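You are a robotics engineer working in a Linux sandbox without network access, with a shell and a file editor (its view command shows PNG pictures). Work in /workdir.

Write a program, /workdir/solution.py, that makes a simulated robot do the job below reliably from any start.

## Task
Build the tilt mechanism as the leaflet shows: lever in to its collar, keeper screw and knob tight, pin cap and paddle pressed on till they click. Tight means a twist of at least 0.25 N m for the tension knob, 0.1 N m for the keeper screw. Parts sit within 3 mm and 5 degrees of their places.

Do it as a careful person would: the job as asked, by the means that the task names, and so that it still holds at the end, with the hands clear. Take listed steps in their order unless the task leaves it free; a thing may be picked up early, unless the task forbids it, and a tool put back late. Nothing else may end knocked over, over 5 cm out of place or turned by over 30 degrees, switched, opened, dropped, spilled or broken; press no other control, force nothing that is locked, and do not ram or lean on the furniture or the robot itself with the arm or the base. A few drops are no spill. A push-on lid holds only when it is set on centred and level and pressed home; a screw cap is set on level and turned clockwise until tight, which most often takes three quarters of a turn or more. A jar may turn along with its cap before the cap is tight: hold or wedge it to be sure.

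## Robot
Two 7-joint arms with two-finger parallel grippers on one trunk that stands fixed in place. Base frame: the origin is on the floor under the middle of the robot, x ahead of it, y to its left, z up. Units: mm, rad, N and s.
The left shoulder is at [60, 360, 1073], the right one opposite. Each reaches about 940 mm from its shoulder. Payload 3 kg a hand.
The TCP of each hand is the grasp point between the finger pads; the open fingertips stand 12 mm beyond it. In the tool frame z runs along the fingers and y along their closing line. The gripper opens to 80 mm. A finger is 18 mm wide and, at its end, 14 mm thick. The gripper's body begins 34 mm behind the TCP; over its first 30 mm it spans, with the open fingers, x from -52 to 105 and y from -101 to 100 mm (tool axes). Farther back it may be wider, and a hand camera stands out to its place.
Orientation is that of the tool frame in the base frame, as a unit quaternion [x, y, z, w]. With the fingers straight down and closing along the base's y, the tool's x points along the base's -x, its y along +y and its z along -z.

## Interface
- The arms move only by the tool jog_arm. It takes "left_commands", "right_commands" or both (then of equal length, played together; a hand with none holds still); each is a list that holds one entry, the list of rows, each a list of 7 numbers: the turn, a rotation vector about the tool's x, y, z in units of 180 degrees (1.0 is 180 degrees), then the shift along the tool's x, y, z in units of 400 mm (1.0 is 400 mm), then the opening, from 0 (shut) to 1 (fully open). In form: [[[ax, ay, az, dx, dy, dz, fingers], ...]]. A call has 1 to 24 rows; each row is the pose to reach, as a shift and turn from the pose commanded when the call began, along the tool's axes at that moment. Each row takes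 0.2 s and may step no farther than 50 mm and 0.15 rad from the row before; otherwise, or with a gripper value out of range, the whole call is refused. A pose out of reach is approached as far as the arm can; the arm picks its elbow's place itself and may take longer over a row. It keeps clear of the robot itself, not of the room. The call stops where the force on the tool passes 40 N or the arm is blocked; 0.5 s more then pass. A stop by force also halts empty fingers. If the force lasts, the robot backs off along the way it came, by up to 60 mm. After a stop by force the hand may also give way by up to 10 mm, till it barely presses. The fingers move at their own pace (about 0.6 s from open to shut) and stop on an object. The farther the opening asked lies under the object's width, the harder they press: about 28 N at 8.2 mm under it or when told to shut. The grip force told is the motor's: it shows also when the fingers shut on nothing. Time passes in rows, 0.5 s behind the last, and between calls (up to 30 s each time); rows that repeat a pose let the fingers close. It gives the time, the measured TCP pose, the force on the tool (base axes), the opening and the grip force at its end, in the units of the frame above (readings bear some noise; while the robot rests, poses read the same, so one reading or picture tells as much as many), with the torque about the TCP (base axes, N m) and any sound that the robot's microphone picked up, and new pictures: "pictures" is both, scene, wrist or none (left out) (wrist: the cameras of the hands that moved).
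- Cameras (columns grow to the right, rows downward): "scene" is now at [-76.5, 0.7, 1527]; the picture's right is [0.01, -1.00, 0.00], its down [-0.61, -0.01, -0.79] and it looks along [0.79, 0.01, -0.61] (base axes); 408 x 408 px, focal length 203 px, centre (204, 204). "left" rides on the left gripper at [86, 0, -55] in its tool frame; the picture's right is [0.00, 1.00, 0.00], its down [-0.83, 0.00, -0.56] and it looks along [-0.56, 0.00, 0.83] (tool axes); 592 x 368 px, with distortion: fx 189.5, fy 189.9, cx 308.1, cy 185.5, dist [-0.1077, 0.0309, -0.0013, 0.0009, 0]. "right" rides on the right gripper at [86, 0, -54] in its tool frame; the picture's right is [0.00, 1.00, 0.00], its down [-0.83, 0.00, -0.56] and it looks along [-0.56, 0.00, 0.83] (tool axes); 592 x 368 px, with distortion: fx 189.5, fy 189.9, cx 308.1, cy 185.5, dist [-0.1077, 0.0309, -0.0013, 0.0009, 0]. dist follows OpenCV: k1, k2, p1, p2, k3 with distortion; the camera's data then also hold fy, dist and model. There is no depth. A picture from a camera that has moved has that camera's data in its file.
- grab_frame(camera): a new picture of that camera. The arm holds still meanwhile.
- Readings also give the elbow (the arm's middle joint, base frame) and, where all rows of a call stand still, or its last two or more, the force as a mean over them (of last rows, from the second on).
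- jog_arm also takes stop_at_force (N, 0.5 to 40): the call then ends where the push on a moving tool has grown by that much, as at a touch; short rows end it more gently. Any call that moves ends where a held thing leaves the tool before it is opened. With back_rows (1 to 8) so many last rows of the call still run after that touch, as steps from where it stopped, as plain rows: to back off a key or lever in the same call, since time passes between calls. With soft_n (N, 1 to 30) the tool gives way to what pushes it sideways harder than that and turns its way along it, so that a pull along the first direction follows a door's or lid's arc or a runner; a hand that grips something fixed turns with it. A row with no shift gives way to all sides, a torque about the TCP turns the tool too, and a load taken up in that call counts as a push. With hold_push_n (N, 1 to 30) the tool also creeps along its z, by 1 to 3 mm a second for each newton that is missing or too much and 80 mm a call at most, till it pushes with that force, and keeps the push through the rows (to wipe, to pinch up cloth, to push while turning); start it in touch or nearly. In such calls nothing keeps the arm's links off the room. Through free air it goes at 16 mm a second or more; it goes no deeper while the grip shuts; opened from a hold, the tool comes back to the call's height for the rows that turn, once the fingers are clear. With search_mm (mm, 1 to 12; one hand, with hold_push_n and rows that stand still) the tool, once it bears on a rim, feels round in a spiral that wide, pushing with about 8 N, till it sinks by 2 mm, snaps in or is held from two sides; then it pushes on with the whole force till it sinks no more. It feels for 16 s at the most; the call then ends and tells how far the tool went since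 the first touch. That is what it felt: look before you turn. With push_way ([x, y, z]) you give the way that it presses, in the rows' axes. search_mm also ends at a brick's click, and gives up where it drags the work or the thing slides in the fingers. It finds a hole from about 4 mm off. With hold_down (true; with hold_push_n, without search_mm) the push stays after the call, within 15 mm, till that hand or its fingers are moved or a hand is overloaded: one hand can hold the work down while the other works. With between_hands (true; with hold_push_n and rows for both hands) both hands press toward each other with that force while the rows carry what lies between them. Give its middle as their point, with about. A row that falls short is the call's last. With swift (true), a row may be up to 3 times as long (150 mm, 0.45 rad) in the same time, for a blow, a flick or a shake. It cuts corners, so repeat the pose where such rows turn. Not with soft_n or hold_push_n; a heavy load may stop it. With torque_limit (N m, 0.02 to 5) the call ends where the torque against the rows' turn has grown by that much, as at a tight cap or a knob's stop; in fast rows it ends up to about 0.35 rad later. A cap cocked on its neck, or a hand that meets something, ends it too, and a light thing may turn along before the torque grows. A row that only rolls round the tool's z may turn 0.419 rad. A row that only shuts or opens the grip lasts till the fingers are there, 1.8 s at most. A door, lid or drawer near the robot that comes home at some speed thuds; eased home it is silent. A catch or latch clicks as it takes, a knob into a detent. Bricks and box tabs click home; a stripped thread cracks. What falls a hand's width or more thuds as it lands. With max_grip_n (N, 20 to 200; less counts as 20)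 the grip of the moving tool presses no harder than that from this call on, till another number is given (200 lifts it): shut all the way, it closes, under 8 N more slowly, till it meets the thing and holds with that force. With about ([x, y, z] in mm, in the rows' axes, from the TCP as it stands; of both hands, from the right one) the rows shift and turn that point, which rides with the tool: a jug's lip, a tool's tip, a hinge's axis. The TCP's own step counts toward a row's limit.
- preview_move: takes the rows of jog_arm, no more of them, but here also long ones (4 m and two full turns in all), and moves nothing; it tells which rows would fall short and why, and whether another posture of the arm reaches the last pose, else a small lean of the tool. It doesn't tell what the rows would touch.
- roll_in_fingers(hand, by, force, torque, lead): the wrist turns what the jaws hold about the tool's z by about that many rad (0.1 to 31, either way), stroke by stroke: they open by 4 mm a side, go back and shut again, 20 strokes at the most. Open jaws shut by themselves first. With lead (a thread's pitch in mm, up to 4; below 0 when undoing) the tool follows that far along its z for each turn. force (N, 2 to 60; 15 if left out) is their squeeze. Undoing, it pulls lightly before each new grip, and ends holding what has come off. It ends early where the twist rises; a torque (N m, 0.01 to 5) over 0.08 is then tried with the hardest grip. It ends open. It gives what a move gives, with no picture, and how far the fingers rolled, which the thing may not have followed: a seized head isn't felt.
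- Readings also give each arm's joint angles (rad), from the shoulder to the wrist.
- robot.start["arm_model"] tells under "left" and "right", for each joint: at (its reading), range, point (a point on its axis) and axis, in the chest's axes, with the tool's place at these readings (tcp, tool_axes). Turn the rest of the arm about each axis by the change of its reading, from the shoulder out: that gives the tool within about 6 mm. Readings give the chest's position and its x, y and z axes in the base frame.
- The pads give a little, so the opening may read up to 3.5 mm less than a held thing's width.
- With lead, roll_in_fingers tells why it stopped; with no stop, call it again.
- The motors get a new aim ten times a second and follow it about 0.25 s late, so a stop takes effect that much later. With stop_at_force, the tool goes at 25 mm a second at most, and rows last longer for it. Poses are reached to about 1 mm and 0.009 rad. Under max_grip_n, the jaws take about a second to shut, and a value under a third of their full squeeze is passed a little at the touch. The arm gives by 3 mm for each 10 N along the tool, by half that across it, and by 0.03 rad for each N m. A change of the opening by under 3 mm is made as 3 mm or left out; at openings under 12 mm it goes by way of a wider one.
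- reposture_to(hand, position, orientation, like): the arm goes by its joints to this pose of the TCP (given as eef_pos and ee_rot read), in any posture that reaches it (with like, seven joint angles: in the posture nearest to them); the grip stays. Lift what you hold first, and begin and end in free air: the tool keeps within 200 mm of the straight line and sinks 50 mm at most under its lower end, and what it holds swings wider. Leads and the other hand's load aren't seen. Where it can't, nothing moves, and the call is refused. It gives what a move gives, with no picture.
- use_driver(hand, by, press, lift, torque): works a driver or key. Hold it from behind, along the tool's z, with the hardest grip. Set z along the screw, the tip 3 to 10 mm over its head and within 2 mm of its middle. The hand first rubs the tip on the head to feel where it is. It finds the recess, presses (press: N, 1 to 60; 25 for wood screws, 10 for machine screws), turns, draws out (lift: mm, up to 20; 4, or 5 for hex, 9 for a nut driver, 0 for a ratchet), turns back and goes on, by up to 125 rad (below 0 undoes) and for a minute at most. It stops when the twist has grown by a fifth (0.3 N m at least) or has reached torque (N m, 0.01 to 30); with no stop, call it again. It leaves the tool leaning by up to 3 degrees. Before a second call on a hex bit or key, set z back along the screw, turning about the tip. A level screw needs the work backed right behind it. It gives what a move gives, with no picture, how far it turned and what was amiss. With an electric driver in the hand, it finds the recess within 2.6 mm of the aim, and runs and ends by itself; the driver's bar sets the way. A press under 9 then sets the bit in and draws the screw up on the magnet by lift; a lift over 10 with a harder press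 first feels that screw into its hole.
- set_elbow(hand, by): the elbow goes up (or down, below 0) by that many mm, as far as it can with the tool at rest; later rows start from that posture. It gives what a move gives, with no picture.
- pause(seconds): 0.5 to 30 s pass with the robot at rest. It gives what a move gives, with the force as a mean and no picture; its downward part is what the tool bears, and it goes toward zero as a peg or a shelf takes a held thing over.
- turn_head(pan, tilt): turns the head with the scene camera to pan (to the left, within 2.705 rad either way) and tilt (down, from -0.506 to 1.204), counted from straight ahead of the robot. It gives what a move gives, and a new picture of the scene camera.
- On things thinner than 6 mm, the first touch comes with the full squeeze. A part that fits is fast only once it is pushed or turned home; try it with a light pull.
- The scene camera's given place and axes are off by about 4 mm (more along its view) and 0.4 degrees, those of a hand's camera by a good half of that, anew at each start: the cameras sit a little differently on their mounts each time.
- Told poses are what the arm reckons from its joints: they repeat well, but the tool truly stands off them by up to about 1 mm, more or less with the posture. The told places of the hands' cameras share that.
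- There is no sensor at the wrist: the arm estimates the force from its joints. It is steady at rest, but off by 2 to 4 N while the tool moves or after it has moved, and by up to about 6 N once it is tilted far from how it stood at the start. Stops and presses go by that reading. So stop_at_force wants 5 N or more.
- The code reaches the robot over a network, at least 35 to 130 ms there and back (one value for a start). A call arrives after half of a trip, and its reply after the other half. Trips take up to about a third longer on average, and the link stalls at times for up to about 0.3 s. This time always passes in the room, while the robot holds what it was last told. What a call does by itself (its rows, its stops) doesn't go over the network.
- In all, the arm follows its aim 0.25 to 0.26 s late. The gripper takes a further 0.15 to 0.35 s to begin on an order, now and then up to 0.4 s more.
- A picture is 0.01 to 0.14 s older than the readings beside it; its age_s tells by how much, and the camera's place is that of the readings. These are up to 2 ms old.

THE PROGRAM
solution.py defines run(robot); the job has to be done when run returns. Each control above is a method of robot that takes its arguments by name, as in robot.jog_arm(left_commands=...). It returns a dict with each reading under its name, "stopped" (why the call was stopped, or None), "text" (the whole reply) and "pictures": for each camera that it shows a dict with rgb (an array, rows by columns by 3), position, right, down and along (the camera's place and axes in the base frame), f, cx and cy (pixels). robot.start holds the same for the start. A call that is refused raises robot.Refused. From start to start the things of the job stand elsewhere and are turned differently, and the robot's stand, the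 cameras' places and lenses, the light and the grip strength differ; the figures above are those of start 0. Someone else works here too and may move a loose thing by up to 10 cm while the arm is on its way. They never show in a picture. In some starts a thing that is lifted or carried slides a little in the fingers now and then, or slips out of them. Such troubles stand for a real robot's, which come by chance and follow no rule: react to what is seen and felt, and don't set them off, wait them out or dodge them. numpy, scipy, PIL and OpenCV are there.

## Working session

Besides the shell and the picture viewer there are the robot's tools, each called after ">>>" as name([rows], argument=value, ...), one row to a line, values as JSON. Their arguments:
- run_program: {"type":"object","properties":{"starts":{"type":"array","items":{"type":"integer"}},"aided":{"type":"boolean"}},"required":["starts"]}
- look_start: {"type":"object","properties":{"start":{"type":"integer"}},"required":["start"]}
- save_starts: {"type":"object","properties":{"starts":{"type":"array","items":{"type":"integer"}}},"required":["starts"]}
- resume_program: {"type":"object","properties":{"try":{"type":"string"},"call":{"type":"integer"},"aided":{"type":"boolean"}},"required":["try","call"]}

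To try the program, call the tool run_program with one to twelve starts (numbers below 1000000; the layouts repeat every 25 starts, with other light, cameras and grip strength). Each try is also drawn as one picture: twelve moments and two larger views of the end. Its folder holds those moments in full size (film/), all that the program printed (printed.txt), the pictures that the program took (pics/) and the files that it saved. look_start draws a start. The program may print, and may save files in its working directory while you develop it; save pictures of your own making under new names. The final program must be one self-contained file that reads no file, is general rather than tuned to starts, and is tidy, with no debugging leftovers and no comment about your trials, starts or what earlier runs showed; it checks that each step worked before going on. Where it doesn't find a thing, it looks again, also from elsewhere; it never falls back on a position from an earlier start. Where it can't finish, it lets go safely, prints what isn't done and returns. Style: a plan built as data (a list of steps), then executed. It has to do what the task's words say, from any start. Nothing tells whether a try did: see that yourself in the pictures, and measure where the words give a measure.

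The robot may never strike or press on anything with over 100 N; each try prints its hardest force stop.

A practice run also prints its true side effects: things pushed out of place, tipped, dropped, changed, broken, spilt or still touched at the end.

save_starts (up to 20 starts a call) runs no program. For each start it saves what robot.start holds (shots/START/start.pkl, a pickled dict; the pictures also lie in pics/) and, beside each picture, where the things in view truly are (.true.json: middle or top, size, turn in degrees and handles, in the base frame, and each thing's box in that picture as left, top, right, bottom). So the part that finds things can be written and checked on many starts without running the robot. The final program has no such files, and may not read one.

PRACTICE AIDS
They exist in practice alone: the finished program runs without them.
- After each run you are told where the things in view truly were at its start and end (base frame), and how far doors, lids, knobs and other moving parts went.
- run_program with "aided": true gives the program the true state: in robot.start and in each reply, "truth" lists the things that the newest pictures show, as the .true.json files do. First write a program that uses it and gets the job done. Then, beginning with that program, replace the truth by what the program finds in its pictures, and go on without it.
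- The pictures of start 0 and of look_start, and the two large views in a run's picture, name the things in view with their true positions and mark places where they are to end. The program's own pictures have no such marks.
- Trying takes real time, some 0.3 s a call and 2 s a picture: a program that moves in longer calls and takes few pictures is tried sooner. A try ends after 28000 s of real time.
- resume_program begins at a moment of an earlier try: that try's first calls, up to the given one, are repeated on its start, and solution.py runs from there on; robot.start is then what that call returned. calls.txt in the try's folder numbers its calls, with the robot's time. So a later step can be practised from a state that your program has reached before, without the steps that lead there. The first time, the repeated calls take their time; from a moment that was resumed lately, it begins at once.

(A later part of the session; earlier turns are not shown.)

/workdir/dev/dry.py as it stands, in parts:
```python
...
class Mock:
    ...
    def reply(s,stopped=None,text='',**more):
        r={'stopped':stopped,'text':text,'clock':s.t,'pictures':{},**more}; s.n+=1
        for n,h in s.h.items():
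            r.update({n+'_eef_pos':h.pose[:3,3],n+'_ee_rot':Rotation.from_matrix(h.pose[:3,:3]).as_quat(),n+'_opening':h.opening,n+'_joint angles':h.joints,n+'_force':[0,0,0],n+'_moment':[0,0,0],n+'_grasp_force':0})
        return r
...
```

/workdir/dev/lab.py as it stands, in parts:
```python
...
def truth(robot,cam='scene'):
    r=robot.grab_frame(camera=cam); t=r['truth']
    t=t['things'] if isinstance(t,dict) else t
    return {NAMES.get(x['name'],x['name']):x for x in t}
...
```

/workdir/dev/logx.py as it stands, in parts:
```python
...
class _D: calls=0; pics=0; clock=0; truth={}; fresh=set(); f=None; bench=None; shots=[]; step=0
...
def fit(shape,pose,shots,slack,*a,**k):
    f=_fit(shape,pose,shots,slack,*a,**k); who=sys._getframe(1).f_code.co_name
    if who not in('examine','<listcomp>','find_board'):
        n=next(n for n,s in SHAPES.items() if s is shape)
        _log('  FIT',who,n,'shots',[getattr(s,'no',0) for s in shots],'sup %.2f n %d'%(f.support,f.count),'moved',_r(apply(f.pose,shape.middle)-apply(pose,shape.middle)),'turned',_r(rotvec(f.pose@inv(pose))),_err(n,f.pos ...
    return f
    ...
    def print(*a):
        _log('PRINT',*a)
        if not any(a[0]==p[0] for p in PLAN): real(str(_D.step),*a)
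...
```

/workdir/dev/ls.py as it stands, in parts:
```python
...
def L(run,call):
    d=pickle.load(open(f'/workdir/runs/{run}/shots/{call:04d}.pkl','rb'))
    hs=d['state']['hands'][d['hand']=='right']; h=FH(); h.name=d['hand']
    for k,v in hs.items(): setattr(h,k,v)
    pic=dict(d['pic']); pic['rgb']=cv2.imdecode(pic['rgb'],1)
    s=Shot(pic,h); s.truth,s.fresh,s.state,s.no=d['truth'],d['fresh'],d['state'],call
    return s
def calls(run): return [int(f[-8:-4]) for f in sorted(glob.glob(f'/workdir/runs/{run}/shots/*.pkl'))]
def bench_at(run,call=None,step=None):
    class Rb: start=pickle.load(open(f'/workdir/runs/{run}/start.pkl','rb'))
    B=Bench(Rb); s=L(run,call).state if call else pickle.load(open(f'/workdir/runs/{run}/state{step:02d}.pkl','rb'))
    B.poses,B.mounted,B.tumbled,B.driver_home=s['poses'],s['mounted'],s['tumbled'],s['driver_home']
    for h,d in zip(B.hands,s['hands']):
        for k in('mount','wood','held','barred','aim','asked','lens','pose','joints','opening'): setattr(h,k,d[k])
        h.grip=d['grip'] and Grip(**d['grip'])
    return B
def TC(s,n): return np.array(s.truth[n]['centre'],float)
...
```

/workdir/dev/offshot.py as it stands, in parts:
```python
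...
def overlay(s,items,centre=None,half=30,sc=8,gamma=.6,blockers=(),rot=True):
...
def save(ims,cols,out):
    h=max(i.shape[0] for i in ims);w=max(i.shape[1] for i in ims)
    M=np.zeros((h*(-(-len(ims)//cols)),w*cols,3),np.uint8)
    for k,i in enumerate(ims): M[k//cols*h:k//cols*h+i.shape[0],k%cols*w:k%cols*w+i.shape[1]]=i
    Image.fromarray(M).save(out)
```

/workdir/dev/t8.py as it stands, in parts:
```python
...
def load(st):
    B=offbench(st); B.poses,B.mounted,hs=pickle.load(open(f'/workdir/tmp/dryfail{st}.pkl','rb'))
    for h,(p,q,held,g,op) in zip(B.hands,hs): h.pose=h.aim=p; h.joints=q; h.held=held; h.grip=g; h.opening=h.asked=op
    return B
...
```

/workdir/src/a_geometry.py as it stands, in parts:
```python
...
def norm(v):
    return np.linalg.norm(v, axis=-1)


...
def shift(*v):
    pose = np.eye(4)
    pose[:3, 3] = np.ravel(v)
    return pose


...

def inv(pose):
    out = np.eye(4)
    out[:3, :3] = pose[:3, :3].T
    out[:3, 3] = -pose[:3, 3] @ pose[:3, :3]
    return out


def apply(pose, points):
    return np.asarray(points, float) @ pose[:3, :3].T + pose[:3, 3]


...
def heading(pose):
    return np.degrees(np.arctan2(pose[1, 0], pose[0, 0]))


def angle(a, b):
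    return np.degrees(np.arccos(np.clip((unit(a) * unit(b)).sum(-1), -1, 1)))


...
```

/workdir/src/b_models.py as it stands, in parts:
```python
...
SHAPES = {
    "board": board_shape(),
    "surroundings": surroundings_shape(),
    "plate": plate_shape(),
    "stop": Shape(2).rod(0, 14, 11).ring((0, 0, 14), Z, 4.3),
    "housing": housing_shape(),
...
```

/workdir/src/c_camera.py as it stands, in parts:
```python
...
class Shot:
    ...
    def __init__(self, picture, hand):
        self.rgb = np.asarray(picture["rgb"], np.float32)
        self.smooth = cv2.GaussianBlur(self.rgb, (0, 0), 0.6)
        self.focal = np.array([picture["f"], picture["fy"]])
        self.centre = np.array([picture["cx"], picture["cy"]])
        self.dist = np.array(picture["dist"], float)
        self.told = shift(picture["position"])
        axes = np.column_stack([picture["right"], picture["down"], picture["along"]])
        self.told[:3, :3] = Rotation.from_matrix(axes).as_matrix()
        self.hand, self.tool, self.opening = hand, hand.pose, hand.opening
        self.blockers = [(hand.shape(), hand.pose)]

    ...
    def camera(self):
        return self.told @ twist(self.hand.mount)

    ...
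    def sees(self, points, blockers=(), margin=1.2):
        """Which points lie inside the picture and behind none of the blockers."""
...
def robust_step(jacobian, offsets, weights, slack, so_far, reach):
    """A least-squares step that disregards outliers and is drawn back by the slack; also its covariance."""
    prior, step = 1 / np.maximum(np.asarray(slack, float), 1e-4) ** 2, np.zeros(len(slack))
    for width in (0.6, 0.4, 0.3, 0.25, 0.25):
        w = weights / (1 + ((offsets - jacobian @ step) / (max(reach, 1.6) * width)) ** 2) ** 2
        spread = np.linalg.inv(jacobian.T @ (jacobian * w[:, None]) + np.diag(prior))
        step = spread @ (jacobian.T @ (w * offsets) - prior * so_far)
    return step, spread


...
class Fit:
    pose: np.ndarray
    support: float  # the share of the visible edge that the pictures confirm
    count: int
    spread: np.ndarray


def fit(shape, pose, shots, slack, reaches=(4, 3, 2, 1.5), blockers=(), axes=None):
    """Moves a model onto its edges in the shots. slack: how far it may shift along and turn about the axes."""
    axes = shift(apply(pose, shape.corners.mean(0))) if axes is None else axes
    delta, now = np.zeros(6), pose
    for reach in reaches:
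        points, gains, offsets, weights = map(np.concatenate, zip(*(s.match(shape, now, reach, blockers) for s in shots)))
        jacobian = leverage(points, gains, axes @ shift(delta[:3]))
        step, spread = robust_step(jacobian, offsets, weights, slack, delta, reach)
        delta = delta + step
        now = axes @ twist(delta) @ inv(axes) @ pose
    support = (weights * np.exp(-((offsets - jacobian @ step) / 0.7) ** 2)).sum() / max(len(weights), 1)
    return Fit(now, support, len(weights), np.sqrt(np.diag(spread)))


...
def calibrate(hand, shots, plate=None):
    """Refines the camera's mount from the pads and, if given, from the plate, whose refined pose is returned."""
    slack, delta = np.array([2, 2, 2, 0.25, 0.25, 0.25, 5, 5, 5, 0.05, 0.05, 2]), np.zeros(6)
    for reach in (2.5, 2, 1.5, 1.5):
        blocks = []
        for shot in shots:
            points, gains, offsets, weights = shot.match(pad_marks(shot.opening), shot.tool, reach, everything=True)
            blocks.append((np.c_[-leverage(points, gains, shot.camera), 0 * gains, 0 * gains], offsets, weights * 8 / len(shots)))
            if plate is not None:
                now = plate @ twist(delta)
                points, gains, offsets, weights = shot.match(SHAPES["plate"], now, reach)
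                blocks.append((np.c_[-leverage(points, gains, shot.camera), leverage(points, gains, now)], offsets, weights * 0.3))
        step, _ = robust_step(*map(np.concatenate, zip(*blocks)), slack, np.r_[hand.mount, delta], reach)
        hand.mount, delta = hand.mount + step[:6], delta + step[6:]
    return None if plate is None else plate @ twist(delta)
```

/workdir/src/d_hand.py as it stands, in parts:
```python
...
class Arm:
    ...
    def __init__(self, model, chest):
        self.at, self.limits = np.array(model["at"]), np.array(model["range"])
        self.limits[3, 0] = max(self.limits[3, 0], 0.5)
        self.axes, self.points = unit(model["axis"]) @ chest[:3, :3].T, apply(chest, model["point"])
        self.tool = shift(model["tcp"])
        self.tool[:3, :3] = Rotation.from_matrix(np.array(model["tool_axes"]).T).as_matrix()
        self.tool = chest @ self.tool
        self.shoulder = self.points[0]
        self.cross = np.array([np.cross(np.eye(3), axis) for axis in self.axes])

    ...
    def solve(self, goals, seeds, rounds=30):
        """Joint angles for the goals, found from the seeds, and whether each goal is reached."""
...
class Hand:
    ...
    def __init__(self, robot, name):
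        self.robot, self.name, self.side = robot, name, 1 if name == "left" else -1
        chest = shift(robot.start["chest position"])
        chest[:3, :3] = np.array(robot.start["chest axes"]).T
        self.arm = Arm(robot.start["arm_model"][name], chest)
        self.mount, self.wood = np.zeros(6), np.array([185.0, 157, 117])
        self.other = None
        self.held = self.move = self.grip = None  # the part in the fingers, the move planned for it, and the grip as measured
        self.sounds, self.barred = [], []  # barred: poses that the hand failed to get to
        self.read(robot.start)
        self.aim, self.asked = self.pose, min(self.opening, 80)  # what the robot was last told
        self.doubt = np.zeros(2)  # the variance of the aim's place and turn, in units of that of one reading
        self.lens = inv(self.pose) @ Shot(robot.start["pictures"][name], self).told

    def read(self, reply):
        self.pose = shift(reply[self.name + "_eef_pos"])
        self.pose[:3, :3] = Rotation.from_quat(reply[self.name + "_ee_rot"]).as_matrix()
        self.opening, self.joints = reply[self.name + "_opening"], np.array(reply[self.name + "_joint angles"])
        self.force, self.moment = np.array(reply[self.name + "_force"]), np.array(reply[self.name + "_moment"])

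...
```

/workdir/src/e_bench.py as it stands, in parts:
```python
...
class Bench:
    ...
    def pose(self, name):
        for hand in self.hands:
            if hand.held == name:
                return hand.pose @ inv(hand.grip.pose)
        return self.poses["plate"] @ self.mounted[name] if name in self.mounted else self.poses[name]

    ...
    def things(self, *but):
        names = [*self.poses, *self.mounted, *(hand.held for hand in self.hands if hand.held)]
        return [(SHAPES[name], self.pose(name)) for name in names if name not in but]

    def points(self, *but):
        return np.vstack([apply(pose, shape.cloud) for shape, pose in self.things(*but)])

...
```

View /workdir/tmp/v.png

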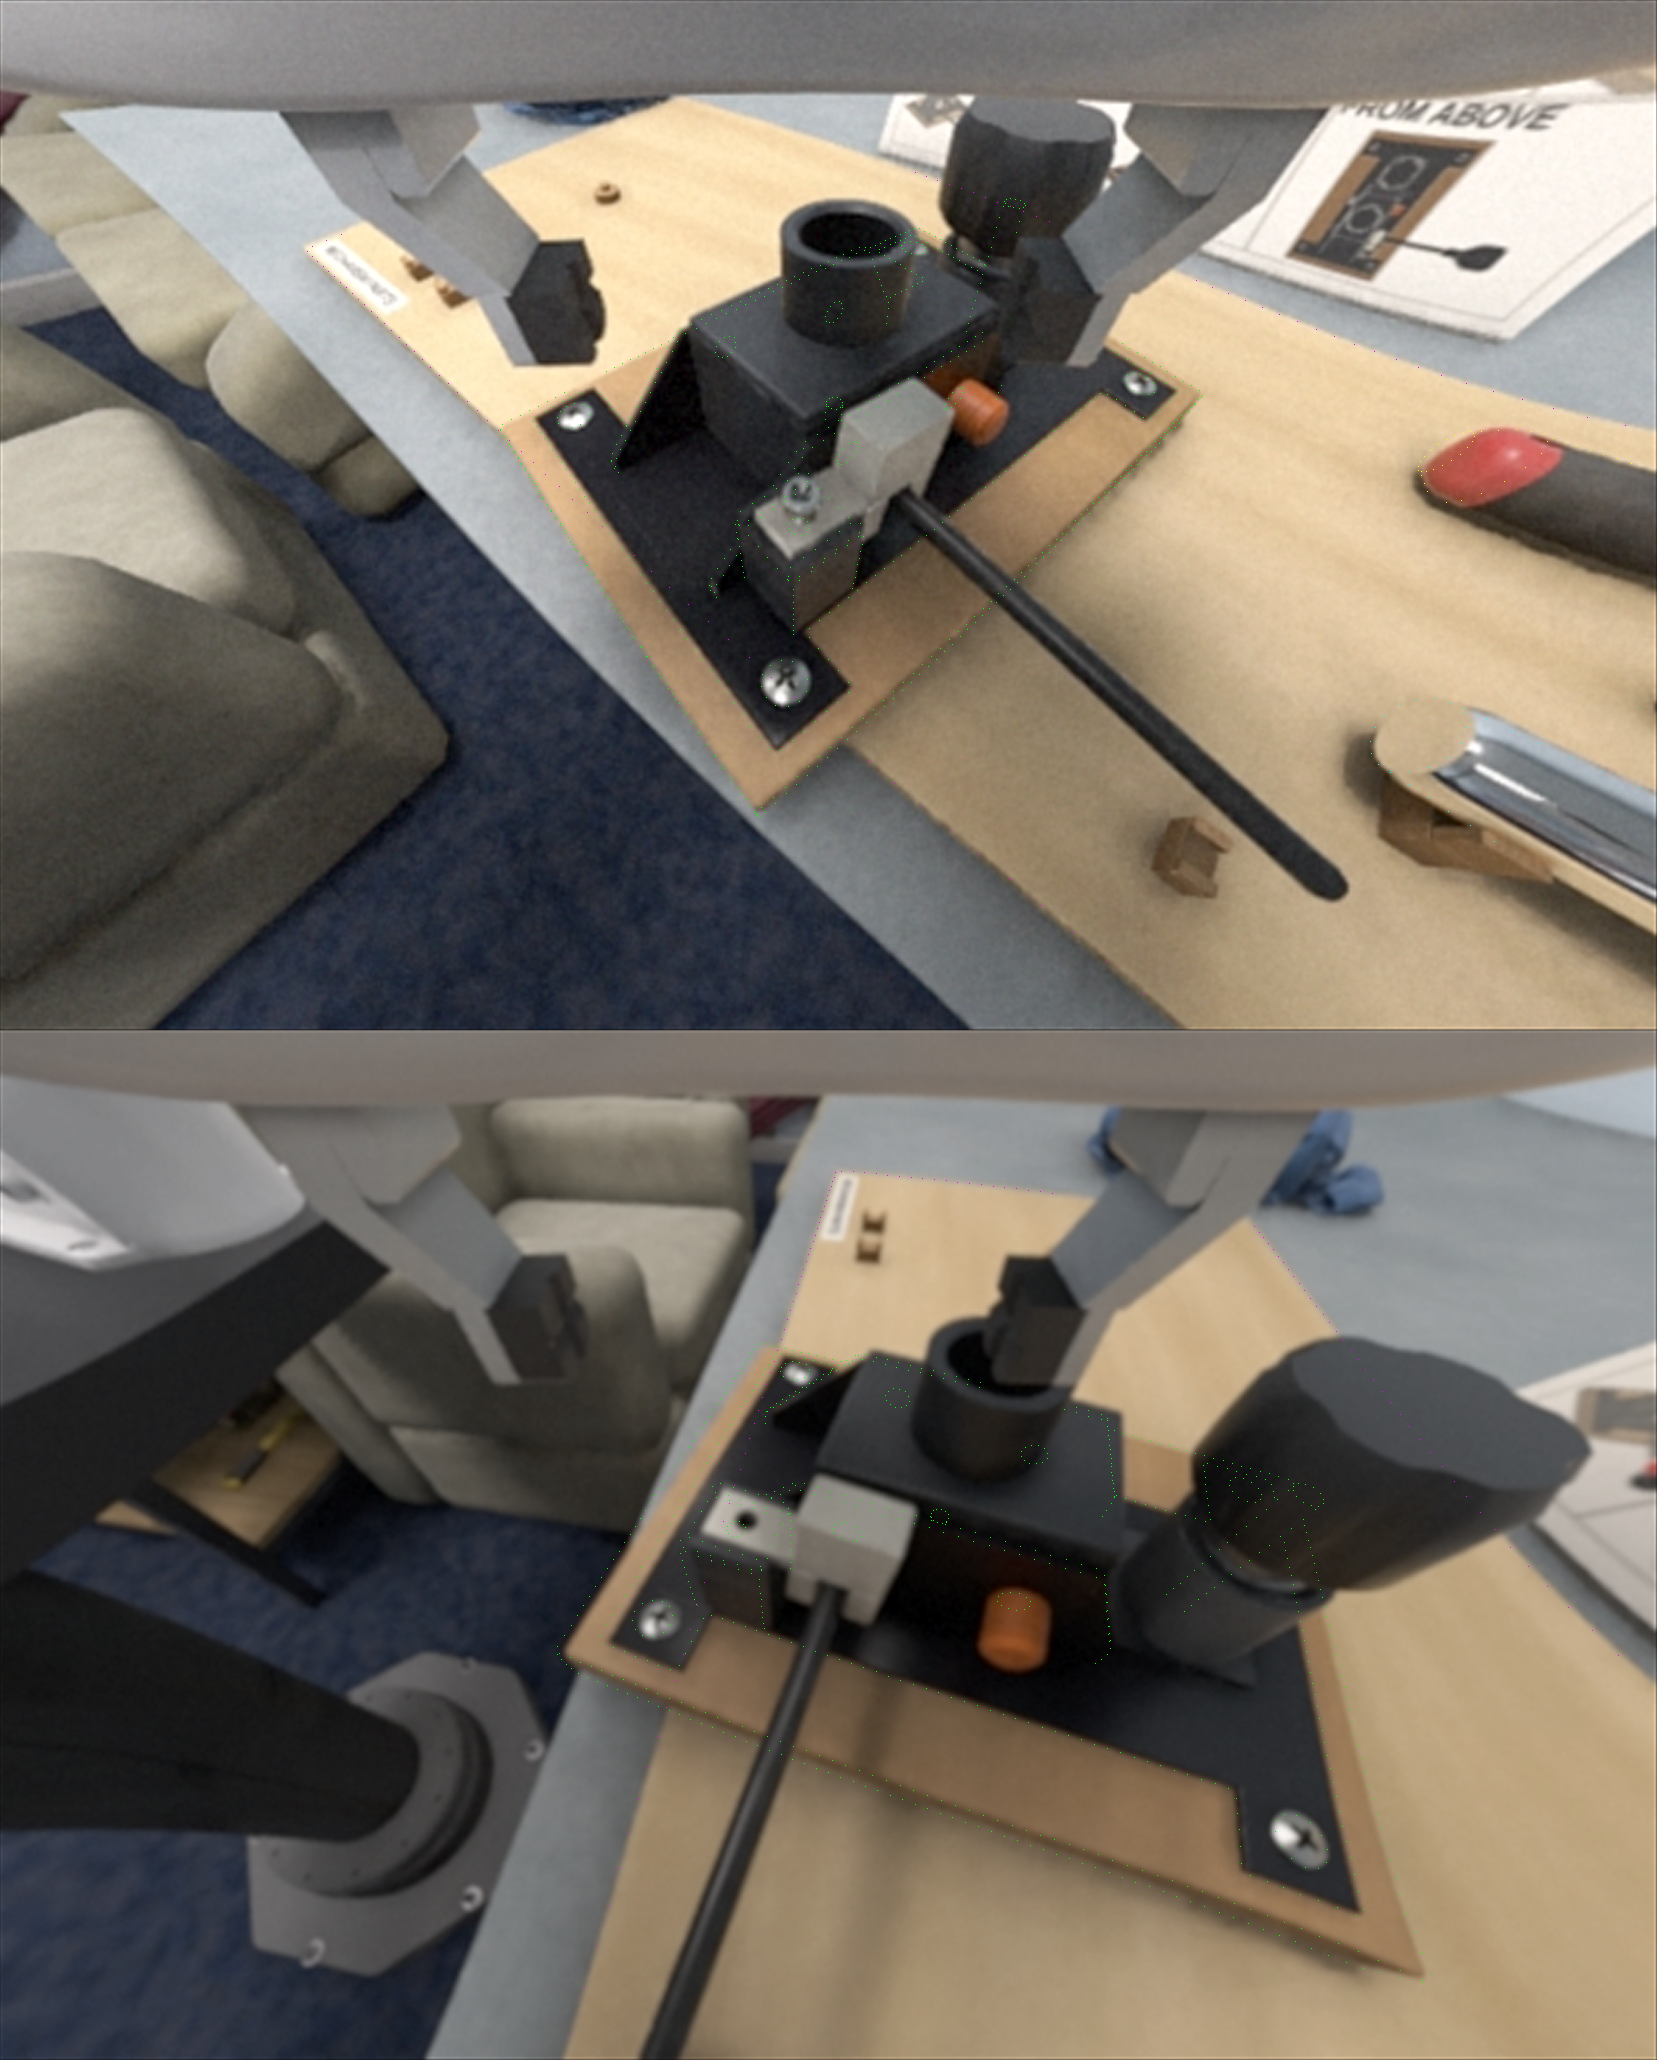

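```bash
cd /workdir && export OMP_NUM_THREADS=1 && cat > /tmp/a.py <<'E'
exec(open('dev/ls.py').read())
np.set_printoptions(precision=1)
R=sys.argv[1]; out=[]
for c in calls(R):
    if c<60 or c>640: continue
    s=L(R,c)
    if 'plate' not in s.fresh or 'plate' not in s.state['poses']: continue
    d=pickle.load(open(f'runs/{R}/shots/{c:04d}.pkl','rb'))['pic']
    B=bench_at(R,c); P=B.poses['plate'].copy(); t=s.truth['plate']['centre']; P[:2,3]=t[:2]
    if norm(s.camera[:3,3]-P[:3,3])>420: continue
    blockers=B.things('plate',*B.mounted)+[(SHAPES[n],P@q) for n,q in B.mounted.items()]
    f=max((fit(SHAPES['plate'],P,[s],(5,5,5,0,0,1),r,blockers,P) for r in ((10,8,6,4,3,2,1.5),(3,2,1.5))),key=lambda f:f.support)
    e=f.pose[:3,3]-(*t[:2],749)
    if f.count>250: out.append(f"{c}{s.hand.name[0]} s{s.state['step']} "+(f"{e} a{d['age_s']:.2f} {f.support:.2f}" if norm(e)>2.5 or f.support<.35 else 'ok'))
print(R,' | '.join(out))
E
python3 /tmp/a.py 028_start1 & python3 /tmp/a.py 028_start6; wait
```

```text
028_start1 63l s3 [0.4 2.5 0.7] a0.02 0.52 | 73l s3 ok | 82l s3 ok | 84l s4 ok | 86l s4 ok | 89l s4 ok | 97l s4 ok | 105l s4 ok | 108l s5 [ 2.  -4.5 -5.3] a0.04 0.67 | 121l s5 ok | 130l s5 ok | 134r s6 ok | 174r s6 ok | 196r s6 ok | 200l s7 ok | 209l s7 ok | 216l s7 [-1.2 -3.5 -1.4] a0.04 0.61 | 228l s7 ok | 241l s7 ok | 257l s8 ok | 265l s8 ok | 287l s9 ok | 330l s10 ok | 333r s11 ok | 337r s11 ok | 355r s11 ok | 370r s12 ok | 377r s12 ok | 393r s13 ok | 401r s13 [ 3.2  1.9 -3.6] a0.03 0.53 | 415r s14 [  5.   20.  -17.1] a0.04 0.66 | 428l s14 [ 10.2   0.8 -26.6] a0.02 0.45 | 430l s14 [ 10.1   0.7 -26.5] a0.04 0.45 | 435l s14 [ 10.1   0.9 -26.6] a0.02 0.43 | 437l s14 [ 10.2   1.1 -27.2] a0.03 0.45 | 442l s14 [ 10.2   1.  -27.1] a0.04 0.45 | 444l s14 [ 10.2   0.9 -26.3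] a0.02 0.43 | 449l s14 [ 10.3   1.1 -27. ] a0.02 0.44 | 451l s14 [ 10.1   0.9 -26.5] a0.03 0.43 | 456l s14 [ 10.3   1.2 -27.1] a0.02 0.44 | 458l s14 [ 10.2   1.1 -26.5] a0.04 0.43
028_start6 95l s3 ok | 104l s3 ok | 106l s4 ok | 108l s4 ok | 111l s4 ok | 119l s4 ok | 127l s4 ok | 130l s5 [ 0.2 -3.2 -1.9] a0.02 0.59 | 132l s5 [-0.  -2.6 -1.3] a0.02 0.68 | 144l s5 ok | 153l s5 ok | 157r s6 ok | 179r s6 ok | 200r s6 ok | 204l s7 ok | 220l s7 ok | 230l s7 ok | 250l s8 ok | 258l s8 ok | 280l s9 ok | 294l s10 ok | 310l s10 ok | 339l s10 ok | 341l s10 ok | 345l s10 ok | 347l s10 ok | 349l s10 ok | 351l s10 ok | 353l s10 ok | 355l s10 ok | 357l s10 ok | 382l s10 ok | 421l s10 ok | 431l s10 ok | 434r s11 ok | 438r s11 ok | 456r s11 ok | 461r s12 [-1.9  3.2 -2.1] a0.04 0.67 | 472r s12 [ 1.7  1.  -2.1] a0.03 0.43 | 479r s12 [ 3.8  2.5 -8.9] a0.04 0.37 | 482r s12 [  6.6   0.3 -12.7] a0.04 0.34 | 484r s12 [ -1.8   1.6 -13.8] a0.03 0.36 | 486r s12 ok | 529r s13 ok | 531r s13 ok | 534r s13 ok | 571r s13 [ 0.6  2.3 -2.7] a0.04 0.56 | 577r s13 ok | 579r s13 ok | 581r s13 ok | 583r s13 ok | 586r s13 ok | 591r s13 ok | 594r s13 ok | 600l s13 ok | 602l s13 ok | 604l s13 ok | 625r s13 ok
```

```bash
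cd /workdir && export OMP_NUM_THREADS=1 && cat > /tmp/a.py <<'E'
exec(open('dev/ls.py').read())
ims=[]
R,c='028_start1',428
s=L(R,c); B=bench_at(R,c); P=B.poses['plate'].copy(); t=s.truth['plate']['centre']; P[:2,3]=t[:2]
things=[(SHAPES['plate'],P),(SHAPES['plate'],shift(10.2,.8,-26.6)@P)]+[(SHAPES[n],B.pose(n)) for n in B.poses if n not in('plate','surroundings')]
im=overlay(s,things,centre=P[:3,3],half=150,sc=5.5,gamma=.8)
save([im],1,'tmp/v.png')
E
python3 /tmp/a.py
```

```text
(no output)
```

View /workdir/tmp/v.png

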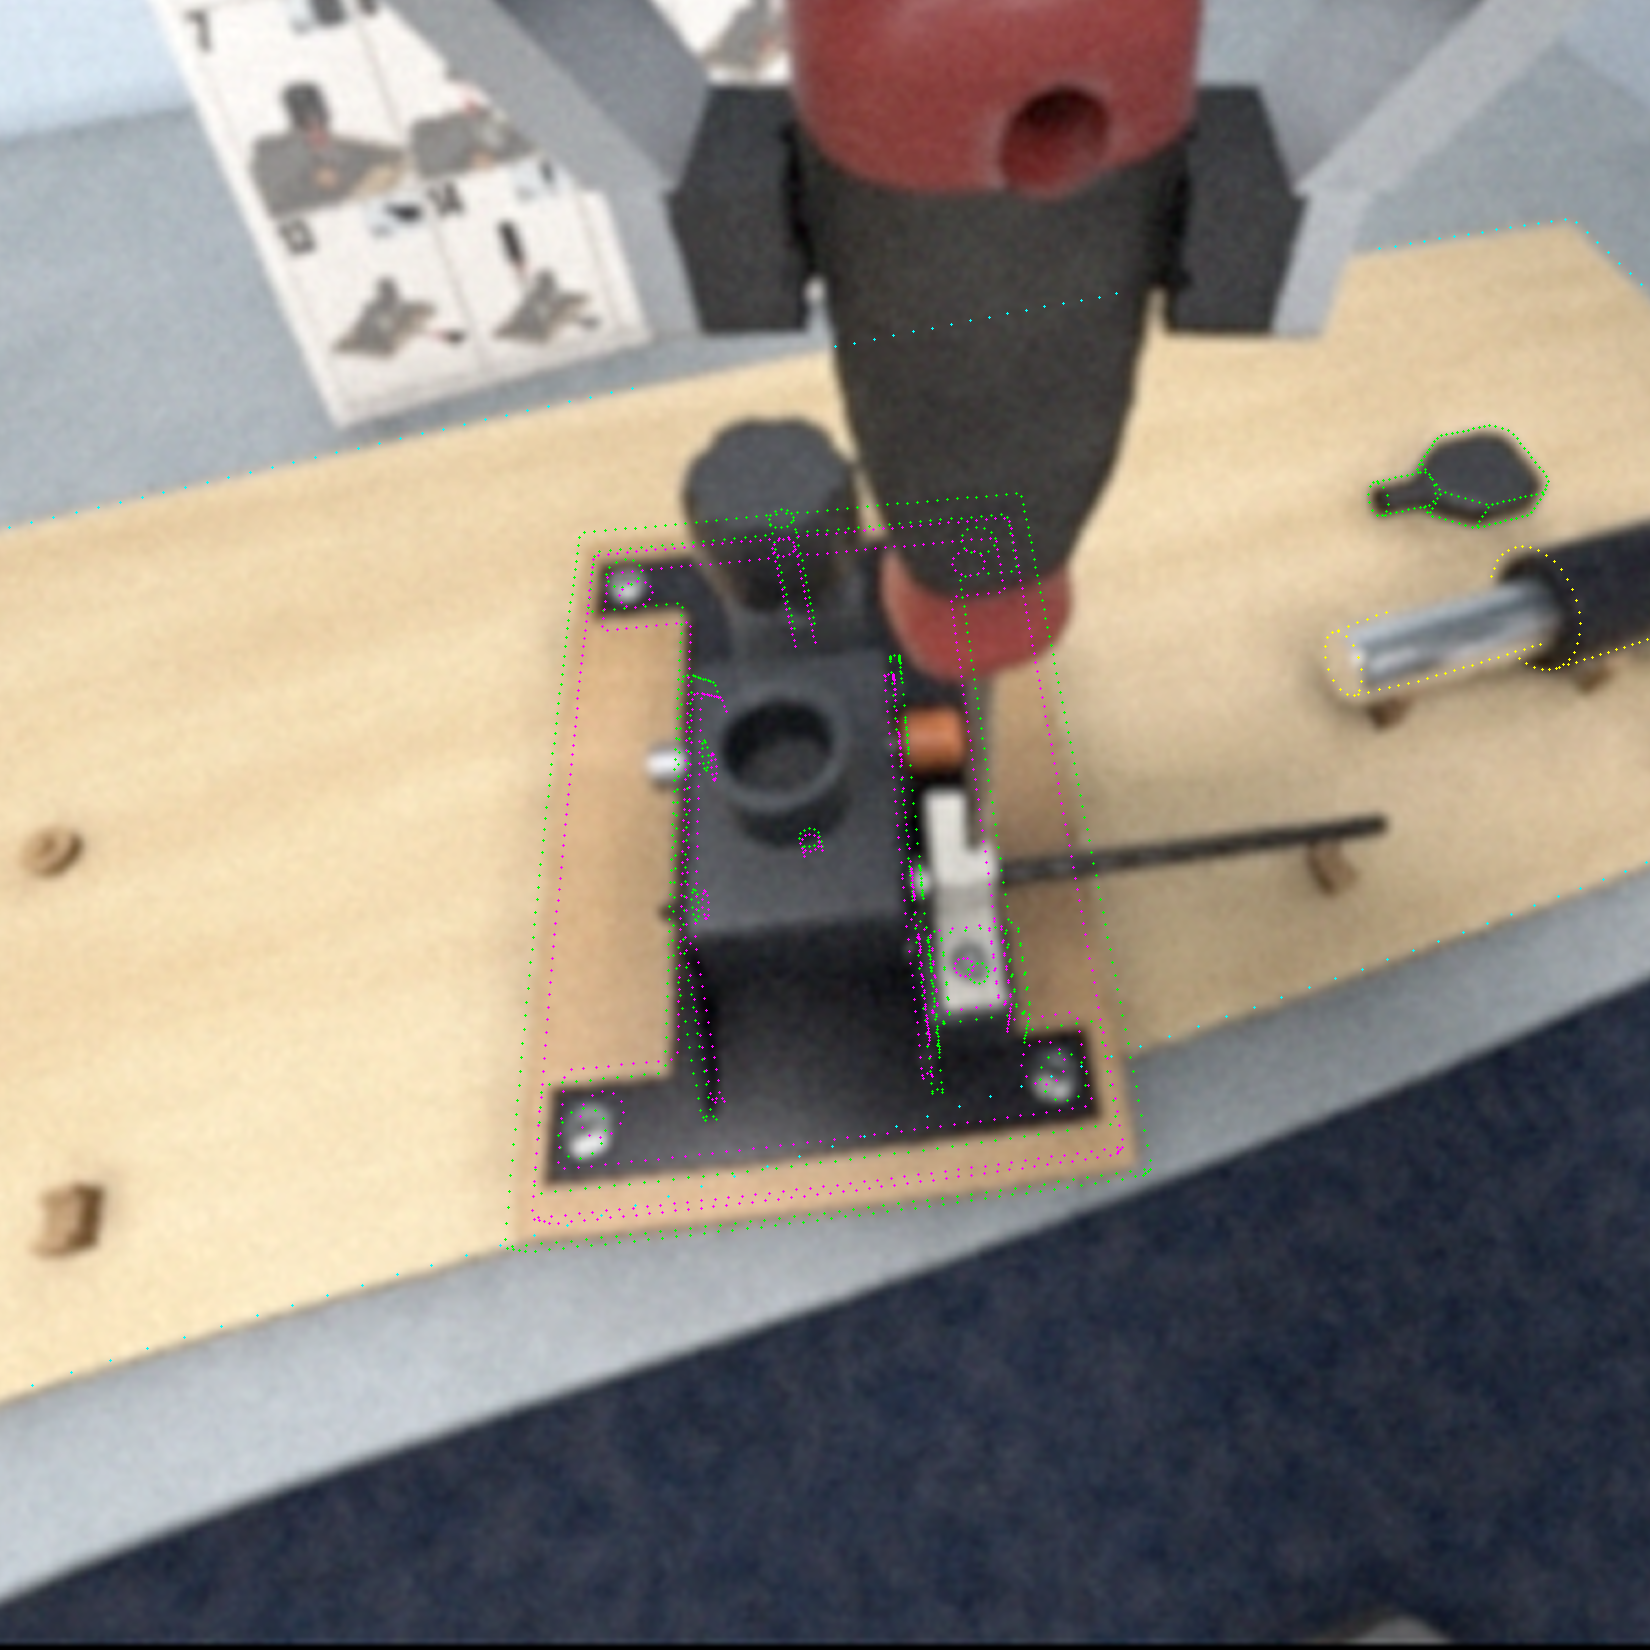

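```bash
cd /workdir && export OMP_NUM_THREADS=1 && cat > /tmp/a.py <<'E'
exec(open('dev/ls.py').read())
ims=[]
R,c='028_start1',428
s=L(R,c); B=bench_at(R,c); P=B.poses['plate'].copy(); t=s.truth['plate']['centre']; P[:2,3]=t[:2]
print(P, heading(P), s.truth['plate'])
blockers=B.things('plate',*B.mounted)+[(SHAPES[n],P@q) for n,q in B.mounted.items()]
for dz in (0,-5,-10,-15,-20,-26):
    f=fit(SHAPES['plate'],shift(-dz*.38,0,dz)@P,[s],(5,5,5,0,0,1),(3,2,1.5,1.5),blockers,P); print(dz,f.pose[:3,3]-P[:3,3],f.support,f.count)
    if dz in (0,-26): ims.append(overlay(s,[(SHAPES['plate'],f.pose)],centre=P[:3,3],half=80,sc=5,gamma=.8,blockers=blockers))
save(ims,2,'tmp/v.png')
E
python3 /tmp/a.py
```

```text
[[  1.    0.2   0.  688. ]
 [ -0.2   1.   -0.  173. ]
 [ -0.   -0.    1.  749. ]
 [  0.    0.    0.    1. ]] -11.010449175188818 {'name': 'mechanism plate', 'centre': [688.0, 173.0, 790.0], 'size': [176.0, 250.0, 82.0], 'yaw': -101.0, 'tilt': 0, 'foot_top_z': [749.0, 831.0]}
0 [ 3.2 -0.3 -3.3] 0.1690661368931256 606
-5 [ 3.8 -0.6 -5.6] 0.17555200171804566 605
-10 [ 4.7 -0.6 -7.1] 0.17945976405005168 602
-15 [ 5.3 -0.1 -9.2] 0.1588615437977783 597
-20 [  8.7   0.1 -25.2] 0.31957692810361243 580
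-26 [  9.4  -0.6 -24.6] 0.3797093540229589 565
```

View /workdir/tmp/v.png

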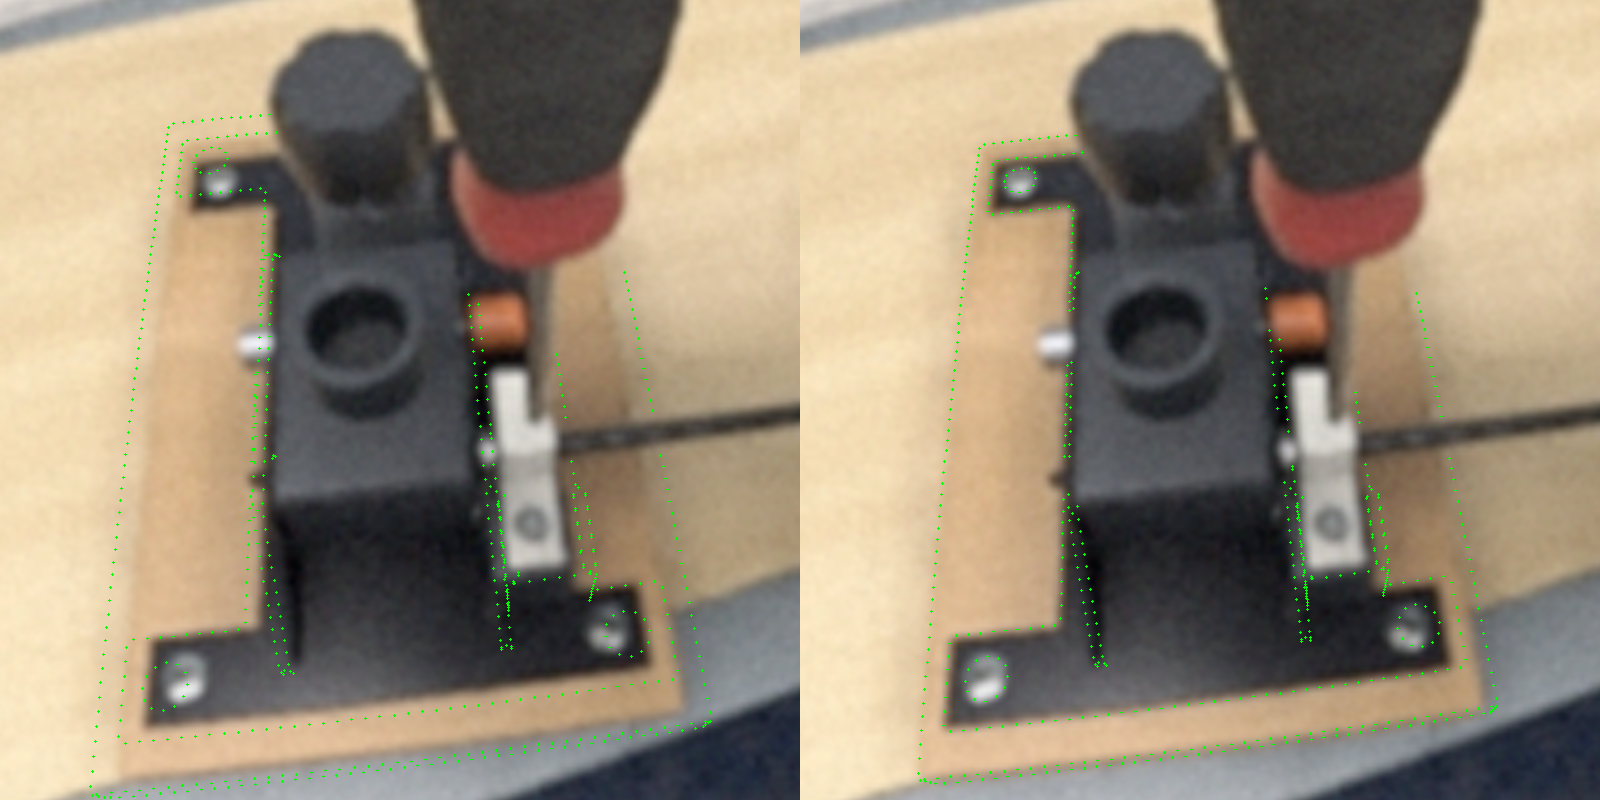

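```bash
cd /workdir && export OMP_NUM_THREADS=1 && python3 - <<'E'
import re
def sub(f,a,b):
    s=open(f).read(); assert s.count(a)==1,(f,a,s.count(a)); open(f,'w').write(s.replace(a,b))
sub('src/a_geometry.py','''def inv(pose):''','''def rigid(rotation, origin):
    """A pose from a rotation matrix that may have been rounded."""
    pose = shift(origin)
    pose[:3, :3] = Rotation.from_matrix(rotation).as_matrix()
    return pose


def inv(pose):''')
sub('src/c_camera.py','''        self.told = shift(picture["position"])
        axes = np.column_stack([picture["right"], picture["down"], picture["along"]])
        self.told[:3, :3] = Rotation.from_matrix(axes).as_matrix()
''','''        self.told = rigid(np.column_stack([picture["right"], picture["down"], picture["along"]]), picture["position"])
''')
sub('src/c_camera.py','return Fit(now, support, len(weights), np.sqrt(np.diag(spread)))','return Fit(rigid(now[:3, :3], now[:3, 3]), support, len(weights))')
sub('src/c_camera.py','''    count: int
    spread: np.ndarray
''','''    count: int
''')
sub('src/c_camera.py','step, spread = robust_step(jacobian, offsets, weights, slack, delta, reach)','step = robust_step(jacobian, offsets, weights, slack, delta, reach)')
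sub('src/c_camera.py','step, _ = robust_step(','step = robust_step(')
sub('src/c_camera.py','''drawn back by the slack; also its covariance."""''','''drawn back by the slack."""''')
sub('src/c_camera.py','''        spread = np.linalg.inv(jacobian.T @ (jacobian * w[:, None]) + np.diag(prior))
        step = spread @ (jacobian.T @ (w * offsets) - prior * so_far)
    return step, spread''','''        step = np.linalg.solve(jacobian.T @ (jacobian * w[:, None]) + np.diag(prior), jacobian.T @ (w * offsets) - prior * so_far)
    return step''')
sub('src/d_hand.py','''        self.tool = shift(model["tcp"])
        self.tool[:3, :3] = Rotation.from_matrix(np.array(model["tool_axes"]).T).as_matrix()
        self.tool = chest @ self.tool
        self.shoulder = self.points[0]
''','''        self.tool = chest @ rigid(np.transpose(model["tool_axes"]), model["tcp"])
''')
sub('src/d_hand.py','''        chest = shift(robot.start["chest position"])
        chest[:3, :3] = np.array(robot.start["chest axes"]).T
''','''        chest = rigid(np.transpose(robot.start["chest axes"]), robot.start["chest position"])
''')
sub('src/d_hand.py','''        self.pose = shift(reply[self.name + "_eef_pos"])
        self.pose[:3, :3] = Rotation.from_quat(reply[self.name + "_ee_rot"]).as_matrix()
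''','''        self.pose = rigid(Rotation.from_quat(reply[self.name + "_ee_rot"]).as_matrix(), reply[self.name + "_eef_pos"])
''')
E
grep -n "shoulder" src/*.py dev/dry.py dev/base.py | head -3
cat >> dev/ls.py <<'E'
_bench_at=bench_at
def bench_at(*a,**k):
    B=_bench_at(*a,**k)
    for n,p in B.poses.items(): B.poses[n]=rigid(p[:3,:3],p[:3,3])
    for n,p in B.mounted.items(): B.mounted[n]=rigid(p[:3,:3],p[:3,3])
    return B
E
cat > /tmp/a.py <<'E'
exec(open('dev/ls.py').read())
np.set_printoptions(precision=2)
R='028_start1'; B=bench_at(R,409); D=B.pose('screwdriver')
shots=[]
for c in calls(R):
    if c>409: break
    s=L(R,c)
    if s.hand.name!='right' or s.hand.held: continue
    s.hand.mount=B.right.mount
    m=apply(D,(0,0,110))
    if s.sees(m[None])[0] and norm(s.camera[:3,3]-m)<300: shots.append(s); print(c,s.camera[:3,3]-m)
f=fit(SHAPES['screwdriver'],D,shots,(3,3,3,3,3,3),(3,2,1.5,1.5)); print(f.pose,f.support, 90-angle(f.pose[:3,2],Z))
ims=[overlay(s,[(SHAPES['screwdriver'],f.pose)],centre=apply(f.pose,(0,0,150)),half=65,sc=4,gamma=.7,rot=False) for s in sorted(shots,key=lambda s:norm(s.camera[:3,3]-m))[:9]]
save(ims,3,'tmp/v.png')
E
python3 /tmp/a.py
```

```text
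15 [-156.76   25.62  234.51]
142 [-201.93  -83.03  107.96]
341 [-232.56  -38.26  110.11]
358 [-168.23  -82.73  130.84]
360 [-134.02 -183.7   129.96]
363 [-184.6  -125.78  114.18]
403 [-115.93  -10.67  184.43]
405 [ -19.15 -128.79  185.54]
409 [-10.75 -51.   108.83]
[[  -0.     -1.      0.04  822.24]
 [   0.04    0.04    1.   -233.91]
 [  -1.      0.      0.04  758.39]
 [   0.      0.      0.      1.  ]] 0.4629717079516438 2.211416908467527
```

View /workdir/tmp/v.png

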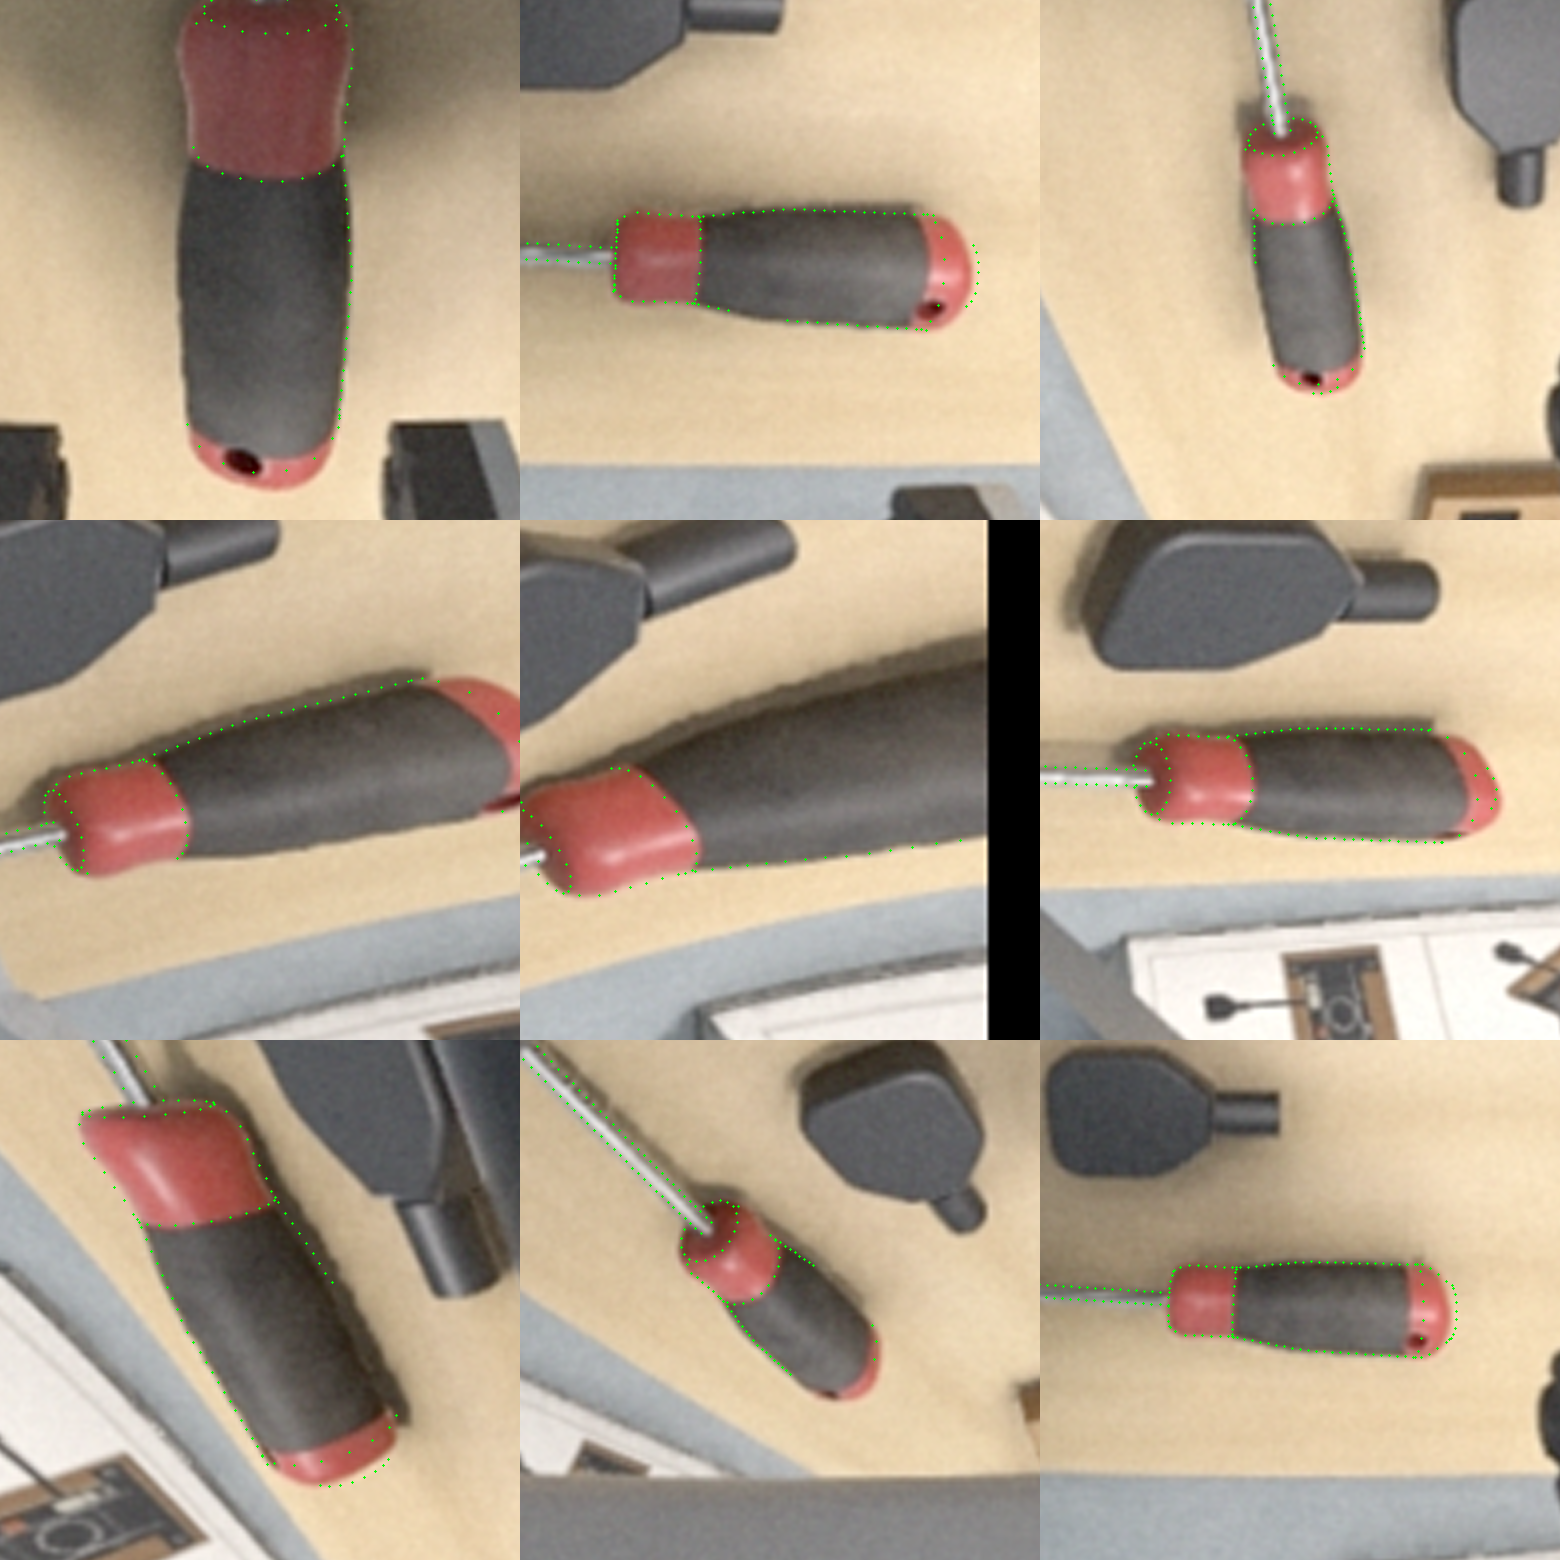

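```bash
cd /workdir && export OMP_NUM_THREADS=1 && cat > /tmp/a.py <<'E'
exec(open('dev/ls.py').read())
ims=[]
for R in ('028_start1','028_start2','028_start19'):
  sel=[]
  for c in calls(R):
    if c<60 or c>400: continue
    s=L(R,c)
    if 'knob' not in s.fresh or s.hand.held=='knob': continue
    t=TC(s,'knob'); d=norm(s.camera[:3,3]-t)
    if d<175 and s.sees(t[None]+[[0,0,0],[25,0,0],[-25,0,0],[0,25,0],[0,-25,0]]).all(): sel.append((d,c,s))
  for d,c,s in sorted(sel,key=lambda t:t[0])[:4]:
    t=TC(s,'knob'); p=shift(t-21*Z); f=fit(SHAPES['knob'],p,[s],(1,1,.3,0,0,0)); print(R,c,round(d),t,s.truth['knob']['yaw'],'%.2f'%f.support)
    ims.append(overlay(s,[(SHAPES['knob'],f.pose)],centre=t,half=65,sc=3,gamma=.55))
save(ims,4,'tmp/v.png')
E
python3 /tmp/a.py
```

```text
028_start1 295 132 [573. 552. 765.] -74.0 0.24
028_start1 313 143 [625. 658. 761.] -75.0 0.32
028_start1 308 148 [625. 658. 761.] -75.0 0.37
028_start1 330 148 [752. 160. 840.] -135.0 0.20
028_start2 379 84 [763. 143. 840.] -141.0 0.17
028_start2 296 85 [763. 143. 840.] -141.0 0.17
028_start2 289 124 [763. 143. 840.] -141.0 0.15
028_start2 189 137 [788. 497. 770.] -55.0 0.20
028_start19 316 85 [754. 144. 840.] 148.0 0.19
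028_start19 309 125 [754. 144. 840.] 148.0 0.27
028_start19 312 136 [754. 144. 840.] 148.0 0.32
028_start19 279 144 [784. 514. 770.] -113.0 0.27
```

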